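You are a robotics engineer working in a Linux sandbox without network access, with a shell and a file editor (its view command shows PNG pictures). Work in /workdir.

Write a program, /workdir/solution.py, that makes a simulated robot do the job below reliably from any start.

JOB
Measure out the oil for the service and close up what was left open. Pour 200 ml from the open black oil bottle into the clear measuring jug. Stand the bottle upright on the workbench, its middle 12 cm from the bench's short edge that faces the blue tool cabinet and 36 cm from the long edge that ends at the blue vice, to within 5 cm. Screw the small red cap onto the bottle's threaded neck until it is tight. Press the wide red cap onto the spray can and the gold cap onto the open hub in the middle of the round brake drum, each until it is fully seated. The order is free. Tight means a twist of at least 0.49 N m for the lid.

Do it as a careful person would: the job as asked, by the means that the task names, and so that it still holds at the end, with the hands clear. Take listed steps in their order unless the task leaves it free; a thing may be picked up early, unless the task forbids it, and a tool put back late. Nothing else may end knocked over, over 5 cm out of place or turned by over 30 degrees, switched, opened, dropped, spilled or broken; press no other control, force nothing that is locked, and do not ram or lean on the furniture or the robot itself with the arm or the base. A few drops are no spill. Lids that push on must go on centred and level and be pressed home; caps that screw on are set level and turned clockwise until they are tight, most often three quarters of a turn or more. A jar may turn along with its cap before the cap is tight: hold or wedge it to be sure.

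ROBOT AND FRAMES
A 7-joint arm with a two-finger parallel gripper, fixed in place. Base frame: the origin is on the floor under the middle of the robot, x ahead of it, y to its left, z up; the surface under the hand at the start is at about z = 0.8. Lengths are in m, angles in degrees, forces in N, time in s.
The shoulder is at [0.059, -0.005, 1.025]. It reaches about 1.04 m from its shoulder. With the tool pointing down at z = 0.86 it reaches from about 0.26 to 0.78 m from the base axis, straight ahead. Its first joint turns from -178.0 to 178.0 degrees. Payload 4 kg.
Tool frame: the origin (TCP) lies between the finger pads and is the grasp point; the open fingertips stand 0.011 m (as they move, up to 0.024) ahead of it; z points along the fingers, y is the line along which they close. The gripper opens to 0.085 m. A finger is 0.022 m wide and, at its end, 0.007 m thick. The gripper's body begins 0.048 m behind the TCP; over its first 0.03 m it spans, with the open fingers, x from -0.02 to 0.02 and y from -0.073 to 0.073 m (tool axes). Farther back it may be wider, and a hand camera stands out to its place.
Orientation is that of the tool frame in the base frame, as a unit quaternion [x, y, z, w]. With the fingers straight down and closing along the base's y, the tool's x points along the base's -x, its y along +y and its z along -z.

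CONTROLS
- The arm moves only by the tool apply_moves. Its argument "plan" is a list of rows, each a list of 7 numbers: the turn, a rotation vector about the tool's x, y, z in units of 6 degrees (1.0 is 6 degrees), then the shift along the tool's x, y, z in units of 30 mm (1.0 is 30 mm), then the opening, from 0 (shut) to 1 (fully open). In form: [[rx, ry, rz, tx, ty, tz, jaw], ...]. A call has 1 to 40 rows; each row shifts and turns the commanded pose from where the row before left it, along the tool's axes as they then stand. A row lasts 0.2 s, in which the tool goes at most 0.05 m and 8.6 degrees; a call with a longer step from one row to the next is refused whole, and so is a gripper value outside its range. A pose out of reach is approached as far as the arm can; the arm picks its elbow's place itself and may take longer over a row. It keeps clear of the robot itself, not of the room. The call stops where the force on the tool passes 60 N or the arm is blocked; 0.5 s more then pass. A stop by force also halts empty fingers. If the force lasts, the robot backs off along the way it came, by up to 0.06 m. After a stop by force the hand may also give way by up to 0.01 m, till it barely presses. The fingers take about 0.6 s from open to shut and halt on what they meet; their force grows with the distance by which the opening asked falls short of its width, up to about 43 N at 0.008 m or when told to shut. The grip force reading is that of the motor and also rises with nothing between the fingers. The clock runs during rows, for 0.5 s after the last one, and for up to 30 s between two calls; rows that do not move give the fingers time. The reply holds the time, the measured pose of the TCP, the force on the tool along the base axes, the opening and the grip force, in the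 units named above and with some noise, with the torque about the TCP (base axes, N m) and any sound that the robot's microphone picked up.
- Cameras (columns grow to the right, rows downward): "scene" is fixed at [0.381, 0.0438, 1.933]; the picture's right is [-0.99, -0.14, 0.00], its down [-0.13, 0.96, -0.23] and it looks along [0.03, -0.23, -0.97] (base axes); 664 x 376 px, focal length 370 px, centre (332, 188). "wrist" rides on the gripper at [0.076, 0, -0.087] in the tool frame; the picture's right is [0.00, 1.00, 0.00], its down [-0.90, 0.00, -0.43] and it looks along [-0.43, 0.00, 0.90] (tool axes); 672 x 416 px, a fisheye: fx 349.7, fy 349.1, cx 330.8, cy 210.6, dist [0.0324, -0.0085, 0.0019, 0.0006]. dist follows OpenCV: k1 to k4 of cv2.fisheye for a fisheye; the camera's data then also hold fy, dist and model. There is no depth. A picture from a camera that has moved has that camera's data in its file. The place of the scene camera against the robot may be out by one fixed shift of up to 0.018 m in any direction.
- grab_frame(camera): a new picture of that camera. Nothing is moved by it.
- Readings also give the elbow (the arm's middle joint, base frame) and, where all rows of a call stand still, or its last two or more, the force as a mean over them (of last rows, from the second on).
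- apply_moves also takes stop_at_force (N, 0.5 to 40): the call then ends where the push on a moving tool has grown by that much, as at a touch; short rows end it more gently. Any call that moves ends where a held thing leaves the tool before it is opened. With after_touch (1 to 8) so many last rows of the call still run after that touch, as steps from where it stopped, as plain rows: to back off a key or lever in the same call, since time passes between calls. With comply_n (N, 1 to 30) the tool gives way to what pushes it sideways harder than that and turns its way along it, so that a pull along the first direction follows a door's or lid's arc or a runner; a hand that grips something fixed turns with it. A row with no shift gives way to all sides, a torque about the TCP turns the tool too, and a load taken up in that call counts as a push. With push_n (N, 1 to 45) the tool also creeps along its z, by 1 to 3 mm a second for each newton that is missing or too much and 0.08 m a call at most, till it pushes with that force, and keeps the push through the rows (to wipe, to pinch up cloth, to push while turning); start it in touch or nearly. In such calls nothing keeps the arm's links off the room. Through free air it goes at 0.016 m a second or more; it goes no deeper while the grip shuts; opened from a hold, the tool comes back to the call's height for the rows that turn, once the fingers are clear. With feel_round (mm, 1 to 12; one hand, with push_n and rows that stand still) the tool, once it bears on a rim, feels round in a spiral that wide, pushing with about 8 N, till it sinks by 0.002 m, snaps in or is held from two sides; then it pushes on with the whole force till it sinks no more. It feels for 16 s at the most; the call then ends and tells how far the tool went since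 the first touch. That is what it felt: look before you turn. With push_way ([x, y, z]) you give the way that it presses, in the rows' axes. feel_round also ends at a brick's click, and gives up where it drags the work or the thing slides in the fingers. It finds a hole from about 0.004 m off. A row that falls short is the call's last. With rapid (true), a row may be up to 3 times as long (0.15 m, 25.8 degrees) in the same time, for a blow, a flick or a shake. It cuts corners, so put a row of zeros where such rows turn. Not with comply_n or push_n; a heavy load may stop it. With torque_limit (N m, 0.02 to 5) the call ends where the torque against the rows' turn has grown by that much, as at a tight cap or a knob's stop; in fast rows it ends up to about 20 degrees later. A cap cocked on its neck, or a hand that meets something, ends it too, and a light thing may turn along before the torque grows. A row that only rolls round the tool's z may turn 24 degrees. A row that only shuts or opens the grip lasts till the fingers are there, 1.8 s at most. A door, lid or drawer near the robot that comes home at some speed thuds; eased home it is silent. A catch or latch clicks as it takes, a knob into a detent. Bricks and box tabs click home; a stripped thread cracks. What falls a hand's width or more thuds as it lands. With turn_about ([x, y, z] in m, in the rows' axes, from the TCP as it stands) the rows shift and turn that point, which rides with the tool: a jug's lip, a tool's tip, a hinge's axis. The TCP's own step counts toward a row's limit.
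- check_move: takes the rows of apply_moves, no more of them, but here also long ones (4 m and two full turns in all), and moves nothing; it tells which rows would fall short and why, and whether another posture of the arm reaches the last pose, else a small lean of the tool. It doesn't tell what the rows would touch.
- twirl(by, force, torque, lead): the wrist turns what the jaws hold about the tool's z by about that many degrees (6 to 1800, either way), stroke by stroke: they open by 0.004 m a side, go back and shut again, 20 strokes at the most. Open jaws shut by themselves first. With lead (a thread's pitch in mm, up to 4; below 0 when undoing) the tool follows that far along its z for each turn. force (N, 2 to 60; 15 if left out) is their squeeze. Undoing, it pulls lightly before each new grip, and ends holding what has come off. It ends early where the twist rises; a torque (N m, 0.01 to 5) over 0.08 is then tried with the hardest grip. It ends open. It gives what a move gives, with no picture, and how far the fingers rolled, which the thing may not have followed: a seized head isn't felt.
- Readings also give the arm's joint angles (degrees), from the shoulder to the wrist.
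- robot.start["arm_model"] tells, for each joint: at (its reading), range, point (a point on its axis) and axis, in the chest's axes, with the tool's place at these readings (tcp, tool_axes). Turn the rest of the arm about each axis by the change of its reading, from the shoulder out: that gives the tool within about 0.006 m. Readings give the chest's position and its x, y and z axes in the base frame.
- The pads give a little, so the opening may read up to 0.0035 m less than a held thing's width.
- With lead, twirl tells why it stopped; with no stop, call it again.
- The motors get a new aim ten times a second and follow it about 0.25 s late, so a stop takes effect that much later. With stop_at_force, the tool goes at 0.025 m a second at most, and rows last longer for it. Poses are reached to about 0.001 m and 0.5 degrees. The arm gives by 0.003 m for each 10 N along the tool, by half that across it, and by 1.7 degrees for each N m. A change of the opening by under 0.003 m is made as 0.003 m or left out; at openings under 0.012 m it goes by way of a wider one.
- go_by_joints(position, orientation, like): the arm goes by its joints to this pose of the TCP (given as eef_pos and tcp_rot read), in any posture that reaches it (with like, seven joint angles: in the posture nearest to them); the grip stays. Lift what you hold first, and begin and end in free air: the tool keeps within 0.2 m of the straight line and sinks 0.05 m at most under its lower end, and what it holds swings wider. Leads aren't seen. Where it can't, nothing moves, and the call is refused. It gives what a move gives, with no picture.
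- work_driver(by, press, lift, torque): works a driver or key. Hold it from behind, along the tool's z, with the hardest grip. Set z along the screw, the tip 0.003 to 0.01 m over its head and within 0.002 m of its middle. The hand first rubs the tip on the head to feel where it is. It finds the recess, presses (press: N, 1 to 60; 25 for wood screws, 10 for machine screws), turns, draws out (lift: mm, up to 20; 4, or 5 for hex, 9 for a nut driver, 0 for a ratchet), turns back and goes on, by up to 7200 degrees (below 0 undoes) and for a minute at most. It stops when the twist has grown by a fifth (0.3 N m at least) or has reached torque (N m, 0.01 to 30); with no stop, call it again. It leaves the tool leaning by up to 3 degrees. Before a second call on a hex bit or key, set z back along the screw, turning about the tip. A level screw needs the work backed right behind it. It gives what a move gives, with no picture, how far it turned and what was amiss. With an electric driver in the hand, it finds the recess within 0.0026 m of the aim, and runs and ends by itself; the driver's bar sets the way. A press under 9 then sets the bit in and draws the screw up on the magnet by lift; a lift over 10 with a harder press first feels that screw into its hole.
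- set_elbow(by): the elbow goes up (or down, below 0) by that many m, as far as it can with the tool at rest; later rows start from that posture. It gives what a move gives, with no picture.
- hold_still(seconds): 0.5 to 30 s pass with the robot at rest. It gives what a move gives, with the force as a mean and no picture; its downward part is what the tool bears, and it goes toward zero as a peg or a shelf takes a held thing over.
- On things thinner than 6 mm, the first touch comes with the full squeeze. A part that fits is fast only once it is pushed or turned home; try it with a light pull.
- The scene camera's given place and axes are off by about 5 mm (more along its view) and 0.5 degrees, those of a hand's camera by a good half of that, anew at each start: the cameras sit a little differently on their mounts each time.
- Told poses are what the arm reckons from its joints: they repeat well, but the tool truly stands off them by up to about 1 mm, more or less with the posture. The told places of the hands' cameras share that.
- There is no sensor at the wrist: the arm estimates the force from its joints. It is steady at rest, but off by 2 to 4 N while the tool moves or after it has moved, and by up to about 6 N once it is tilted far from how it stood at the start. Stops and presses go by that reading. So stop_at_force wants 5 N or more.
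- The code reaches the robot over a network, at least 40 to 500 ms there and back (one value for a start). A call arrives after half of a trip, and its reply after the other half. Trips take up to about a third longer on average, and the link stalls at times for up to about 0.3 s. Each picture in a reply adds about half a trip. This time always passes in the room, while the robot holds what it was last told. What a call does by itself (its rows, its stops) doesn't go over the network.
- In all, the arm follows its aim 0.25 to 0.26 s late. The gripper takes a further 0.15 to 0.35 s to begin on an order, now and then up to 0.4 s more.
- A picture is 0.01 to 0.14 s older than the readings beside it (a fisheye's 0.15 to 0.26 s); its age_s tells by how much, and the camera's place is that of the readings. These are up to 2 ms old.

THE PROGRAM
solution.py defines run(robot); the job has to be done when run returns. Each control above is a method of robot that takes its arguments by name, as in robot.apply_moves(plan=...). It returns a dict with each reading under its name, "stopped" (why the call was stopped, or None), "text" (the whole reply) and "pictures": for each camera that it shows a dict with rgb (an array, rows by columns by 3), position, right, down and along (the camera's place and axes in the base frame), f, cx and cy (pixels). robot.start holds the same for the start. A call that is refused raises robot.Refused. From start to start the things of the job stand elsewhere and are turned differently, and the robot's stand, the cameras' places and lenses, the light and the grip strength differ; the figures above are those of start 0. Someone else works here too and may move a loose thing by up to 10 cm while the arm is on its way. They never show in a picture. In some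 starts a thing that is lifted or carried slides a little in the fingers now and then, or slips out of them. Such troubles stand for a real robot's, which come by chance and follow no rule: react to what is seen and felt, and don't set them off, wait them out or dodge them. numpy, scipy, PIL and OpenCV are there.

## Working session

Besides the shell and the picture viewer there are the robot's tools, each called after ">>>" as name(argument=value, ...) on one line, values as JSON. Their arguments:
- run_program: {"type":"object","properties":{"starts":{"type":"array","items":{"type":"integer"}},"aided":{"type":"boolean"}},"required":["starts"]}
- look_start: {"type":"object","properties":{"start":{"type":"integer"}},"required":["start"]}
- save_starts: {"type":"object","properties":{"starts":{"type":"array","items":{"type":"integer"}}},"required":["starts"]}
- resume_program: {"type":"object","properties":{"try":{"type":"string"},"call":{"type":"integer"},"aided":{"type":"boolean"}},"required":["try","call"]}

Start 0 reads:
time: 0.0
eef_pos: [0.3572, -0.1184, 1.1561]
tcp_rot: [0.001, 1.0, 0.0, 0.001]
force: [0.0, 0.0, 0.0]
torque: [0.0, 0.0, 0.0]
gripper_width: 0.0853
grasp_force: 0.1
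joint angles: [-14.4, 0.6, 7.7, 85.7, -0.1, 93.6, -158.1]
elbow: [0.064, -0.0069, 1.446]
chest position: [0.0, -0.0001, 1.0248]
chest axes: [[1.0, 0.0, 0.0], [0.0, 1.0, 0.0], [0.0, 0.0, 1.0]]
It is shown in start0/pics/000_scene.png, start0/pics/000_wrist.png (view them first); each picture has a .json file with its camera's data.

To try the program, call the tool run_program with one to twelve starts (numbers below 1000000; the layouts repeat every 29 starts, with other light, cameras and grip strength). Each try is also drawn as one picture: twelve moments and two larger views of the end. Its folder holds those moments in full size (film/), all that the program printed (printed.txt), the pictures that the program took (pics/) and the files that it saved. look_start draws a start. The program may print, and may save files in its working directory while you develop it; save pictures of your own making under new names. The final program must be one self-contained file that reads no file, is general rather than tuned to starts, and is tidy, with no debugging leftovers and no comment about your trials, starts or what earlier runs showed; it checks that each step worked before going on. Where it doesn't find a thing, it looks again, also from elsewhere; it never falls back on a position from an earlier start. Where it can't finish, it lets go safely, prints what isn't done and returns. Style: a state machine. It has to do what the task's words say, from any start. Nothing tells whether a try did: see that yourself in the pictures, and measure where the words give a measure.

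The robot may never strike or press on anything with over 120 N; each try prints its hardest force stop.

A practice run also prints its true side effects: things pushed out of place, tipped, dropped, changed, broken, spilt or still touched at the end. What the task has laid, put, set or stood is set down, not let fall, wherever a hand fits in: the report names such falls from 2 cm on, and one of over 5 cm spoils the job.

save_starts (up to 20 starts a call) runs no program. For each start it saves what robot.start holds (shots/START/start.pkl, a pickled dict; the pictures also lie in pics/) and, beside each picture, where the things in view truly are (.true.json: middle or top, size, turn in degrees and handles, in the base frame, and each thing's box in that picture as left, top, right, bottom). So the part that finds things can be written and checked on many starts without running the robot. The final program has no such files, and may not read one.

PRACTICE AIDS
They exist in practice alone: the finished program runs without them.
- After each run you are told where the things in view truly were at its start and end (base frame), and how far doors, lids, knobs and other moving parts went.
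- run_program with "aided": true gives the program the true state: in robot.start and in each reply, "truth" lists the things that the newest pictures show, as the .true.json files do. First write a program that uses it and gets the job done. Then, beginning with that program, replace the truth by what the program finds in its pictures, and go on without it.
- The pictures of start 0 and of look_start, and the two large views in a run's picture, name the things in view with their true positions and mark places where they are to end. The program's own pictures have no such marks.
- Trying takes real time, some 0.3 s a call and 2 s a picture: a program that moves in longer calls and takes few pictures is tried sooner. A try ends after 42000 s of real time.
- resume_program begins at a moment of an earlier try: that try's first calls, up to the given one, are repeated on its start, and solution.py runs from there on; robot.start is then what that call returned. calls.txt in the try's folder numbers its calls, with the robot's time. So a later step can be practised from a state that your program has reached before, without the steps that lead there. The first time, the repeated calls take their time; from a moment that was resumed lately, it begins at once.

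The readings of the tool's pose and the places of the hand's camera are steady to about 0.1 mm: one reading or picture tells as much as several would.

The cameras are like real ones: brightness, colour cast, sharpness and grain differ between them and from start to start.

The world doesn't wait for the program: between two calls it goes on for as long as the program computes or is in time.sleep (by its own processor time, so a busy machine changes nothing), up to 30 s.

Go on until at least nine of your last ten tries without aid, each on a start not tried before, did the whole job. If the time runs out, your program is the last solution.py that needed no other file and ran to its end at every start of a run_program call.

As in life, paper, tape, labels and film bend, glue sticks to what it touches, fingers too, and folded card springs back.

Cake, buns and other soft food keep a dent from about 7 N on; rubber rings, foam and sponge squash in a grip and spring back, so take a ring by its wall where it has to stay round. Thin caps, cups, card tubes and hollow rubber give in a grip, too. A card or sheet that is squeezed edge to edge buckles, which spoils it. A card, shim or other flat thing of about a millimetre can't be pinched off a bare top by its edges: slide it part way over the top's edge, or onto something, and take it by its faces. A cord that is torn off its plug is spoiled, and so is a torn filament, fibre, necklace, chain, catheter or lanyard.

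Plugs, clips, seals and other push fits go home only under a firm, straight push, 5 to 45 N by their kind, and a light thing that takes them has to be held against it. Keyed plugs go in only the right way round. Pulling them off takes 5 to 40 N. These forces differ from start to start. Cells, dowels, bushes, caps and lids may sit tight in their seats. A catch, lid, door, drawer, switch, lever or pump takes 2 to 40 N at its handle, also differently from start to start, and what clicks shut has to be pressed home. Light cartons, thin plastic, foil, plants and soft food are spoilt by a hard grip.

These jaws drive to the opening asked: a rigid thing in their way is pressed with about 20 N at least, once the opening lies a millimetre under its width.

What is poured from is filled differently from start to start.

```bash
cd /workdir && ls -laR . | head -50 && cat start0/pics/*.json && nproc && free -g && python3 -c "import cv2, numpy, scipy; print(cv2.__version__, numpy.__version__, scipy.__version__)"; pip list 2>/dev/null
```

```text
.:
total 16
drwxr-xr-x  4 agent agent 4096 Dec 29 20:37 .
drwxr-xr-x 22 root  root  4096 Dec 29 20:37 ..
drwxr-xr-x  2 agent agent 4096 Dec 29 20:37 pics
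drwxr-xr-x  3 agent agent 4096 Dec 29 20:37 start0

./pics:
total 8
drwxr-xr-x 2 agent agent 4096 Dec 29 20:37 .
drwxr-xr-x 4 agent agent 4096 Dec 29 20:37 ..

./start0:
total 12
drwxr-xr-x 3 agent agent 4096 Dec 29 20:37 .
drwxr-xr-x 4 agent agent 4096 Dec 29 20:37 ..
drwxr-xr-x 2 agent agent 4096 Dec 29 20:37 pics

./start0/pics:
total 856
drwxr-xr-x 2 agent agent   4096 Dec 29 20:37 .
drwxr-xr-x 3 agent agent   4096 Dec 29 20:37 ..
-rw-r--r-- 1 agent agent    196 Jan  1  1970 000_scene.json
-rw-r--r-- 1 agent agent 408018 Jan  1  1970 000_scene.png
-rw-r--r-- 1 agent agent    274 Jan  1  1970 000_wrist.json
-rw-r--r-- 1 agent agent 447418 Jan  1  1970 000_wrist.png
{"position": [0.381, 0.0438, 1.933], "right": [-0.9907, -0.1363, 0.0], "down": [-0.1325, 0.9634, -0.233], "along": [0.0317, -0.2308, -0.9725], "f": 369.7, "cx": 332.0, "cy": 188.0, "age_s": 0.106}{"position": [0.2809, -0.1181, 1.2426], "right": [0.0029, 1.0, -0.0014], "down": [0.9021, -0.0021, 0.4316], "along": [0.4316, -0.0025, -0.9021], "f": 349.7, "cx": 330.8, "cy": 210.6, "fy": 349.1, "dist": [0.0324, -0.0085, 0.0019, 0.0006], "model": "fisheye", "age_s": 0.197}2
               total        used        free      shared  buff/cache   available
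Mem:               3           0           3           0           0           3
Swap:              0           0           0
4.12.0 2.3.5 1.16.1
```

View /workdir/start0/pics/000_scene.png

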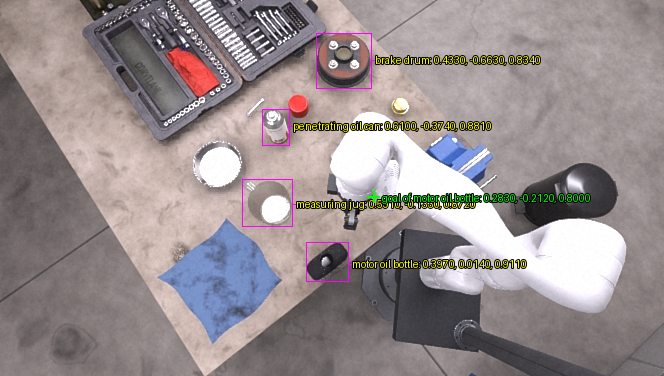

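View /workdir/start0/pics/000_wrist.png

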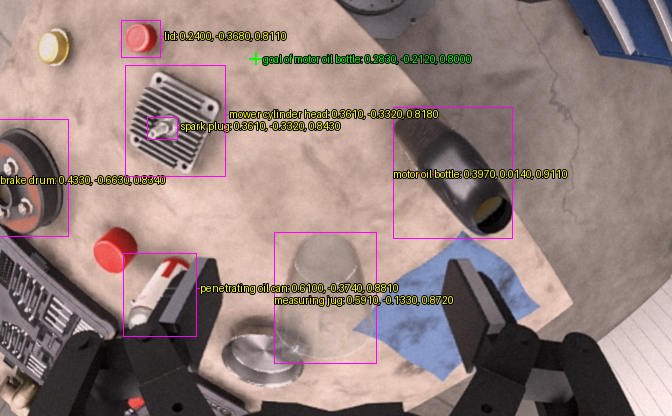

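>>> save_starts(starts=[0,1,2,3,4,5,6,7,8,9,10,11,12,13,14,15,16,17,18,19])

```text
shots/0: start.pkl, pics/000_scene.true.json, pics/000_wrist.true.json
shots/1: start.pkl, pics/000_scene.true.json, pics/000_wrist.true.json
shots/2: start.pkl, pics/000_scene.true.json, pics/000_wrist.true.json
shots/3: start.pkl, pics/000_scene.true.json, pics/000_wrist.true.json
shots/4: start.pkl, pics/000_scene.true.json, pics/000_wrist.true.json
shots/5: start.pkl, pics/000_scene.true.json, pics/000_wrist.true.json
shots/6: start.pkl, pics/000_scene.true.json, pics/000_wrist.true.json
shots/7: start.pkl, pics/000_scene.true.json, pics/000_wrist.true.json
shots/8: start.pkl, pics/000_scene.true.json, pics/000_wrist.true.json
shots/9: start.pkl, pics/000_scene.true.json, pics/000_wrist.true.json
shots/10: start.pkl, pics/000_scene.true.json, pics/000_wrist.true.json
shots/11: start.pkl, pics/000_scene.true.json, pics/000_wrist.true.json
shots/12: start.pkl, pics/000_scene.true.json, pics/000_wrist.true.json
shots/13: start.pkl, pics/000_scene.true.json, pics/000_wrist.true.json
shots/14: start.pkl, pics/000_scene.true.json, pics/000_wrist.true.json
shots/15: start.pkl, pics/000_scene.true.json, pics/000_wrist.true.json
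shots/16: start.pkl, pics/000_scene.true.json, pics/000_wrist.true.json
shots/17: start.pkl, pics/000_scene.true.json, pics/000_wrist.true.json
shots/18: start.pkl, pics/000_scene.true.json, pics/000_wrist.true.json
shots/19: start.pkl, pics/000_scene.true.json, pics/000_wrist.true.json
```

>>> look_start(start=1)

```text
time: 0.0
eef_pos: [0.188, -0.3262, 1.1565]
tcp_rot: [-0.001, 1.0, -0.001, 0.0]
force: [0.0, 0.0, 0.0]
torque: [0.0, 0.0, 0.0]
gripper_width: 0.0853
grasp_force: 0.1
joint angles: [-68.3, 4.9, 0.6, 81.1, 0.0, 93.9, -111.1]
elbow: [0.068, -0.036, 1.444]
chest position: [0.0001, 0.0001, 1.0247]
chest axes: [[1.0, 0.0004, 0.0], [-0.0004, 1.0, 0.0], [0.0, 0.0, 1.0]]
pictures: runs/002_start1/pics/000_scene.png, runs/002_start1/pics/000_wrist.png
```

>>> save_starts(starts=[20,21,22,23,24,25,26,27,28,29,30,31,32,33,34,35,36,37,38,39])

```text
shots/20: start.pkl, pics/000_scene.true.json, pics/000_wrist.true.json
shots/21: start.pkl, pics/000_scene.true.json, pics/000_wrist.true.json
shots/22: start.pkl, pics/000_scene.true.json, pics/000_wrist.true.json
shots/23: start.pkl, pics/000_scene.true.json, pics/000_wrist.true.json
shots/24: start.pkl, pics/000_scene.true.json, pics/000_wrist.true.json
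shots/25: start.pkl, pics/000_scene.true.json, pics/000_wrist.true.json
shots/26: start.pkl, pics/000_scene.true.json, pics/000_wrist.true.json
shots/27: start.pkl, pics/000_scene.true.json, pics/000_wrist.true.json
shots/28: start.pkl, pics/000_scene.true.json, pics/000_wrist.true.json
shots/29: start.pkl, pics/000_scene.true.json, pics/000_wrist.true.json
shots/30: start.pkl, pics/000_scene.true.json, pics/000_wrist.true.json
shots/31: start.pkl, pics/000_scene.true.json, pics/000_wrist.true.json
shots/32: start.pkl, pics/000_scene.true.json, pics/000_wrist.true.json
shots/33: start.pkl, pics/000_scene.true.json, pics/000_wrist.true.json
shots/34: start.pkl, pics/000_scene.true.json, pics/000_wrist.true.json
shots/35: start.pkl, pics/000_scene.true.json, pics/000_wrist.true.json
shots/36: start.pkl, pics/000_scene.true.json, pics/000_wrist.true.json
shots/37: start.pkl, pics/000_scene.true.json, pics/000_wrist.true.json
shots/38: start.pkl, pics/000_scene.true.json, pics/000_wrist.true.json
shots/39: start.pkl, pics/000_scene.true.json, pics/000_wrist.true.json
```

```bash
cd /workdir && ls -R shots/0 runs; cat shots/0/pics/*.true.json; python3 -c "
import pickle
d=pickle.load(open('shots/0/start.pkl','rb'))
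for k,v in d.items():
    if k=='pictures':
        for c,p in v.items():
            print(c,{a:(b if a!='rgb' else (b.shape,b.dtype)) for a,b in p.items()})
    else: print(k,repr(v))
"
```

```text
runs:
002_start1

runs/002_start1:
pics

runs/002_start1/pics:
000_scene.json
000_scene.png
000_wrist.json
000_wrist.png

shots/0:
pics
start.pkl

shots/0/pics:
000_scene.json
000_scene.png
000_scene.true.json
000_wrist.json
000_wrist.png
000_wrist.true.json
{"time_s": 0.0, "things": [{"name": "motor oil bottle", "centre": [0.397, 0.014, 0.911], "size": [0.117, 0.058, 0.223], "yaw": 45.0, "tilt": 0, "foot_top_z": [0.8, 1.023], "box": [306, 242, 348, 281]}, {"name": "measuring jug", "centre": [0.591, -0.133, 0.872], "size": [0.173, 0.12, 0.145], "yaw": -31.0, "tilt": 0, "foot_top_z": [0.8, 0.945], "handles": [[0.66, -0.175, 0.88]], "box": [242, 179, 292, 226]}, {"name": "workbench top", "top": [0.552, -0.226, 0.8], "size": [0.58, 0.52], "yaw": 135.0}, {"name": "penetrating oil can", "centre": [0.61, -0.374, 0.881], "size": [0.066, 0.066, 0.162], "yaw": 79.0, "tilt": 0, "foot_top_z": [0.8, 0.961], "box": [262, 109, 289, 145]}, {"name": "brake drum", "centre": [0.433, -0.663, 0.834], "size": [0.188, 0.188, 0.068], "yaw": 7.0, "tilt": 0, "foot_top_z": [0.8, 0.868], "box": [316, 33, 371, 88]}, {"name": "spark plug", "centre": [0.361, -0.332, 0.843], "size": [0.02, 0.02, 0.066], "yaw": 149.0, "tilt": 0, "foot_top_z": [0.81, 0.876]}, {"name": "mower cylinder head", "centre": [0.361, -0.332, 0.818], "size": [0.114, 0.104, 0.035], "yaw": 149.0, "tilt": 0, "foot_top_z": [0.8, 0.835]}, {"name": "lid", "centre": [0.24, -0.368, 0.811], "size": [0.04, 0.04, 0.022], "yaw": 135.0, "tilt": 0, "foot_top_z": [0.8, 0.822]}]}{"time_s": 0.0, "things": [{"name": "motor oil bottle", "centre": [0.397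, 0.014, 0.911], "size": [0.117, 0.058, 0.223], "yaw": 45.0, "tilt": 0, "foot_top_z": [0.8, 1.023], "box": [393, 107, 512, 238]}, {"name": "measuring jug", "centre": [0.591, -0.133, 0.872], "size": [0.173, 0.12, 0.145], "yaw": -31.0, "tilt": 0, "foot_top_z": [0.8, 0.945], "handles": [[0.66, -0.175, 0.88]], "box": [274, 232, 376, 363]}, {"name": "workbench top", "top": [0.552, -0.226, 0.8], "size": [0.58, 0.52], "yaw": 135.0}, {"name": "penetrating oil can", "centre": [0.61, -0.374, 0.881], "size": [0.066, 0.066, 0.162], "yaw": 79.0, "tilt": 0, "foot_top_z": [0.8, 0.961], "box": [123, 253, 196, 336]}, {"name": "brake drum", "centre": [0.433, -0.663, 0.834], "size": [0.188, 0.188, 0.068], "yaw": 7.0, "tilt": 0, "foot_top_z": [0.8, 0.868], "box": [-22, 119, 68, 236]}, {"name": "spark plug", "centre": [0.361, -0.332, 0.843], "size": [0.02, 0.02, 0.066], "yaw": 149.0, "tilt": 0, "foot_top_z": [0.81, 0.876], "box": [147, 117, 177, 139]}, {"name": "mower cylinder head", "centre": [0.361, -0.332, 0.818], "size": [0.114, 0.104, 0.035], "yaw": 149.0, "tilt": 0, "foot_top_z": [0.8, 0.835], "box": [125, 65, 225, 176]}, {"name": "lid", "centre": [0.24, -0.368, 0.811], "size": [0.04, 0.04, 0.022], "yaw": 135.0, "tilt": 0, "foot_top_z": [0.8, 0.822], "box": [121, 20, 160, 57]}]}stopped None
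text 'time: 0.0\neef_pos: [0.3572, -0.1184, 1.1561]\ntcp_rot: [0.001, 1.0, 0.0, 0.001]\nforce: [0.0, 0.0, 0.0]\ntorque: [0.0, 0.0, 0.0]\ngripper_width: 0.0853\ngrasp_force: 0.1\njoint angles: [-14.4, 0.6, 7.7, 85.7, -0.1, 93.6, -158.1]\nelbow: [0.064, -0.0069, 1.446]\nchest position: [0.0, -0.0001, 1.0248]\nchest axes: [[1.0, 0.0, 0.0], [0.0, 1.0, 0.0], [0.0, 0.0, 1.0]]'
time 0.0
eef_pos [0.3572, -0.1184, 1.1561]
tcp_rot [0.001, 1.0, 0.0, 0.001]
force [0.0, 0.0, 0.0]
torque [0.0, 0.0, 0.0]
gripper_width 0.0853
grasp_force 0.1
joint angles [-14.4, 0.6, 7.7, 85.7, -0.1, 93.6, -158.1]
elbow [0.064, -0.0069, 1.446]
chest position [0.0, -0.0001, 1.0248]
chest axes [[1.0, 0.0, 0.0], [0.0, 1.0, 0.0], [0.0, 0.0, 1.0]]
scene {'position': array([0.381 , 0.0438, 1.933 ]), 'right': array([-0.9907, -0.1363,  0.    ]), 'down': array([-0.1325,  0.9634, -0.233 ]), 'along': array([ 0.0317, -0.2308, -0.9725]), 'f': 369.7, 'cx': 332.0, 'cy': 188.0, 'age_s': 0.106, 'rgb': ((376, 664, 3), dtype('uint8'))}
wrist {'position': array([ 0.2809, -0.1181,  1.2426]), 'right': array([ 0.0029,  1.    , -0.0014]), 'down': array([ 0.9021, -0.0021,  0.4316]), 'along': array([ 0.4316, -0.0025, -0.9021]), 'f': 349.7, 'cx': 330.8, 'cy': 210.6, 'fy': 349.1, 'dist': array([ 0.0324, -0.0085,  0.0019,  0.0006]), 'model': 'fisheye', 'age_s': 0.197, 'rgb': ((416, 672, 3), dtype('uint8'))}
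arm_model {'at': [-14.37, 0.59, 7.7, 85.73, -0.06, 93.62, -158.06], 'range': [[-175.0, 175.0], [-126.0, 126.0], [-175.0, 175.0], [2.0, 145.0], [-175.0, 175.0], [-117.0, 117.0], [-175.0, 175.0]], 'point': [[0.06, 0.0, -0.1284], [0.0587, -0.0052, 0.0], [0.0592, -0.0119, 0.2104], [0.0637, -0.0065, 0.4207], [0.2588, -0.0788, 0.4341], [0.3569, -0.1183, 0.4409], [0.3571, -0.1183, 0.2735]], 'axis': [[0.0, 0.0, 1.0], [0.2483, 0.9687, 0.0], [-0.01, 0.0026, -0.9999], [0.3758, 0.9267, -0.0014], [-0.9248, 0.3749, -0.0643], [0.3757, 0.9267, -0.0004], [-0.0009, 0.0008, 1.0]], 'slides': [False, False, False, False, False, False, False], 'tcp': [0.3572, -0.1184, 0.1314], 'tool_axes': [[-1.0, 0.0023, -0.0009], [0.0023, 1.0, -0.0008], [0.0009, -0.0008, -1.0]]}
```

View /workdir/runs/002_start1/pics/000_scene.png

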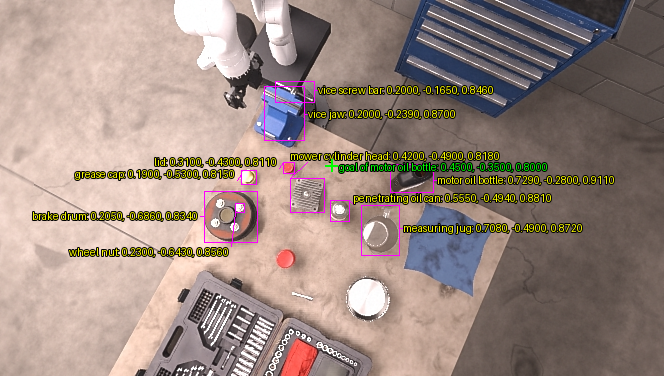

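View /workdir/runs/002_start1/pics/000_wrist.png

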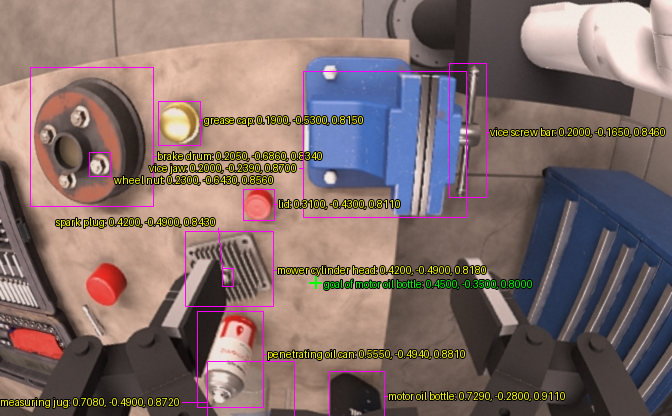

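```bash
cd /workdir && mkdir -p dev && cat > dev/mont.py <<'E'
import cv2, numpy as np, sys
def mont(files, cols, out, scale=1.0, labels=None):
    ims=[]
    for i,f in enumerate(files):
        im=cv2.imread(f) if isinstance(f,str) else f.copy()
        if scale!=1: im=cv2.resize(im,None,fx=scale,fy=scale,interpolation=cv2.INTER_AREA if scale<1 else cv2.INTER_CUBIC)
        if labels: cv2.putText(im,str(labels[i]),(4,18),0,0.6,(0,255,255),2)
        ims.append(im)
    h=max(i.shape[0] for i in ims); w=max(i.shape[1] for i in ims)
    rows=(len(ims)+cols-1)//cols
    M=np.zeros((rows*h,cols*w,3),np.uint8)
    for i,im in enumerate(ims):
        M[(i//cols)*h:(i//cols)*h+im.shape[0],(i%cols)*w:(i%cols)*w+im.shape[1]]=im
    cv2.imwrite(out,M)
if __name__=='__main__':
    for k in range(0,30,10):
        r=range(k,k+10) 
    for k,r in enumerate([range(0,12),range(12,24),range(24,36)]):
        mont([f'shots/{i}/pics/000_scene.png' for i in r],3,f'dev/m_scene{k}.png',labels=list(r))
        mont([f'shots/{i}/pics/000_wrist.png' for i in r],3,f'dev/m_wrist{k}.png',labels=list(r))
E
python3 dev/mont.py; python3 - <<'E'
import json,pickle,numpy as np
for i in range(40):
    d=pickle.load(open(f'/workdir/shots/{i}/start.pkl','rb'))
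    T={}
    for c in ('scene','wrist'):
        for t in json.load(open(f'/workdir/shots/{i}/pics/000_{c}.true.json'))['things']: T[t['name']]=t
    w=T['workbench top']
    print(i,'eef',d['eef_pos'],'chest',d['chest position'],'bench',w['top'],w['size'],w['yaw'],'cam',d['pictures']['scene']['position'],d['pictures']['scene']['f'])
    if i<3: print(list(T))
E
```

```text
0 eef [0.3572, -0.1184, 1.1561] chest [0.0, -0.0001, 1.0248] bench [0.552, -0.226, 0.8] [0.58, 0.52] 135.0 cam [0.381  0.0438 1.933 ] 369.7
['motor oil bottle', 'measuring jug', 'workbench top', 'penetrating oil can', 'brake drum', 'spark plug', 'mower cylinder head', 'lid']
1 eef [0.188, -0.3262, 1.1565] chest [0.0001, 0.0001, 1.0247] bench [0.63, -0.55, 0.8] [0.58, 0.52] 90.0 cam [ 0.5692 -0.5827  1.9978] 321.6
['motor oil bottle', 'measuring jug', 'workbench top', 'penetrating oil can', 'brake drum', 'vice jaw', 'vice screw bar', 'lid', 'grease cap', 'spark plug', 'wheel nut', 'mower cylinder head']
2 eef [0.218, -0.3066, 1.1561] chest [-0.0, 0.0001, 1.0247] bench [0.693, -0.156, 0.8] [0.58, 0.52] 135.0 cam [0.3574 0.0291 1.9623] 411.0
['motor oil bottle', 'measuring jug', 'workbench top', 'penetrating oil can', 'brake drum', 'vice jaw', 'vice screw bar', 'lid', 'grease cap', 'spark plug', 'mower cylinder head']
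3 eef [0.3541, -0.1274, 1.1558] chest [0.0001, 0.0002, 1.0247] bench [0.693, -0.156, 0.8] [0.58, 0.52] 135.0 cam [0.5959 0.107  1.9577] 461.6
4 eef [0.3743, -0.0357, 1.156] chest [-0.0, 0.0, 1.0248] bench [0.55, 0.33, 0.8] [0.58, 0.52] 180.0 cam [0.4035 0.1652 1.9719] 516.5
5 eef [0.3729, 0.0487, 1.1562] chest [-0.0, 0.0002, 1.0248] bench [0.55, 0.33, 0.8] [0.58, 0.52] 180.0 cam [0.3504 0.1964 1.9612] 402.6
6 eef [0.3497, -0.2989, 1.1558] chest [0.0001, -0.0, 1.0249] bench [0.55, 0.23, 0.8] [0.58, 0.52] 180.0 cam [0.2159 0.1721 1.959 ] 373.4
7 eef [0.3955, 0.2345, 1.1967] chest [0.0, 0.0, 1.0247] bench [0.6, 0.28, 0.8] [0.58, 0.52] 180.0 cam [0.3122 0.3144 1.983 ] 392.0
8 eef [0.3571, 0.1202, 1.1997] chest [-0.0002, -0.0, 1.0248] bench [0.55, 0.63, 0.8] [0.58, 0.52] 180.0 cam [0.5654 0.6652 1.9735] 324.5
9 eef [0.1363, -0.35, 1.1557] chest [-0.0001, 0.0, 1.0247] bench [0.693, -0.226, 0.8] [0.58, 0.52] 135.0 cam [ 0.489  -0.0828  1.9715] 390.5
10 eef [0.1743, -0.3336, 1.2052] chest [0.0003, 0.0002, 1.025] bench [0.622, -0.297, 0.8] [0.58, 0.52] 135.0 cam [ 0.5149 -0.1705  1.9931] 396.1
11 eef [0.0526, 0.3718, 1.1565] chest [0.0001, -0.0001, 1.0248] bench [0.297, 0.552, 0.8] [0.58, 0.52] -135.0 cam [0.2448 0.2715 1.9325] 332.6
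12 eef [0.2258, 0.3008, 1.1942] chest [0.0, -0.0, 1.0248] bench [0.65, 0.33, 0.8] [0.58, 0.52] 180.0 cam [0.4247 0.2738 1.9621] 516.5
13 eef [0.4197, 0.1118, 1.1562] chest [0.0001, 0.0001, 1.0248] bench [0.7, 0.18, 0.8] [0.58, 0.52] 180.0 cam [ 4.7450e-01 -8.0000e-04  1.9672e+00] 359.4
14 eef [0.3724, -0.0518, 1.2093] chest [0.0001, -0.0003, 1.0249] bench [0.622, -0.226, 0.8] [0.58, 0.52] 135.0 cam [ 0.5319 -0.1038  2.0113] 477.3
15 eef [-0.1007, -0.363, 1.1885] chest [0.0, 0.0001, 1.0247] bench [0.43, -0.65, 0.8] [0.58, 0.52] 90.0 cam [ 0.3408 -0.4857  1.9963] 436.0
16 eef [0.3062, 0.2184, 1.2155] chest [0.0001, -0.0002, 1.0248] bench [0.55, 0.63, 0.8] [0.58, 0.52] -180.0 cam [0.3736 0.7901 1.973 ] 457.0
17 eef [0.3022, -0.2237, 1.2399] chest [0.0001, -0.0001, 1.0247] bench [0.63, -0.55, 0.8] [0.58, 0.52] 90.0 cam [ 0.5934 -0.128   1.9976] 472.2Traceback (most recent call last):
  File "<stdin>", line 7, in <module>
KeyError: 'workbench top'
```

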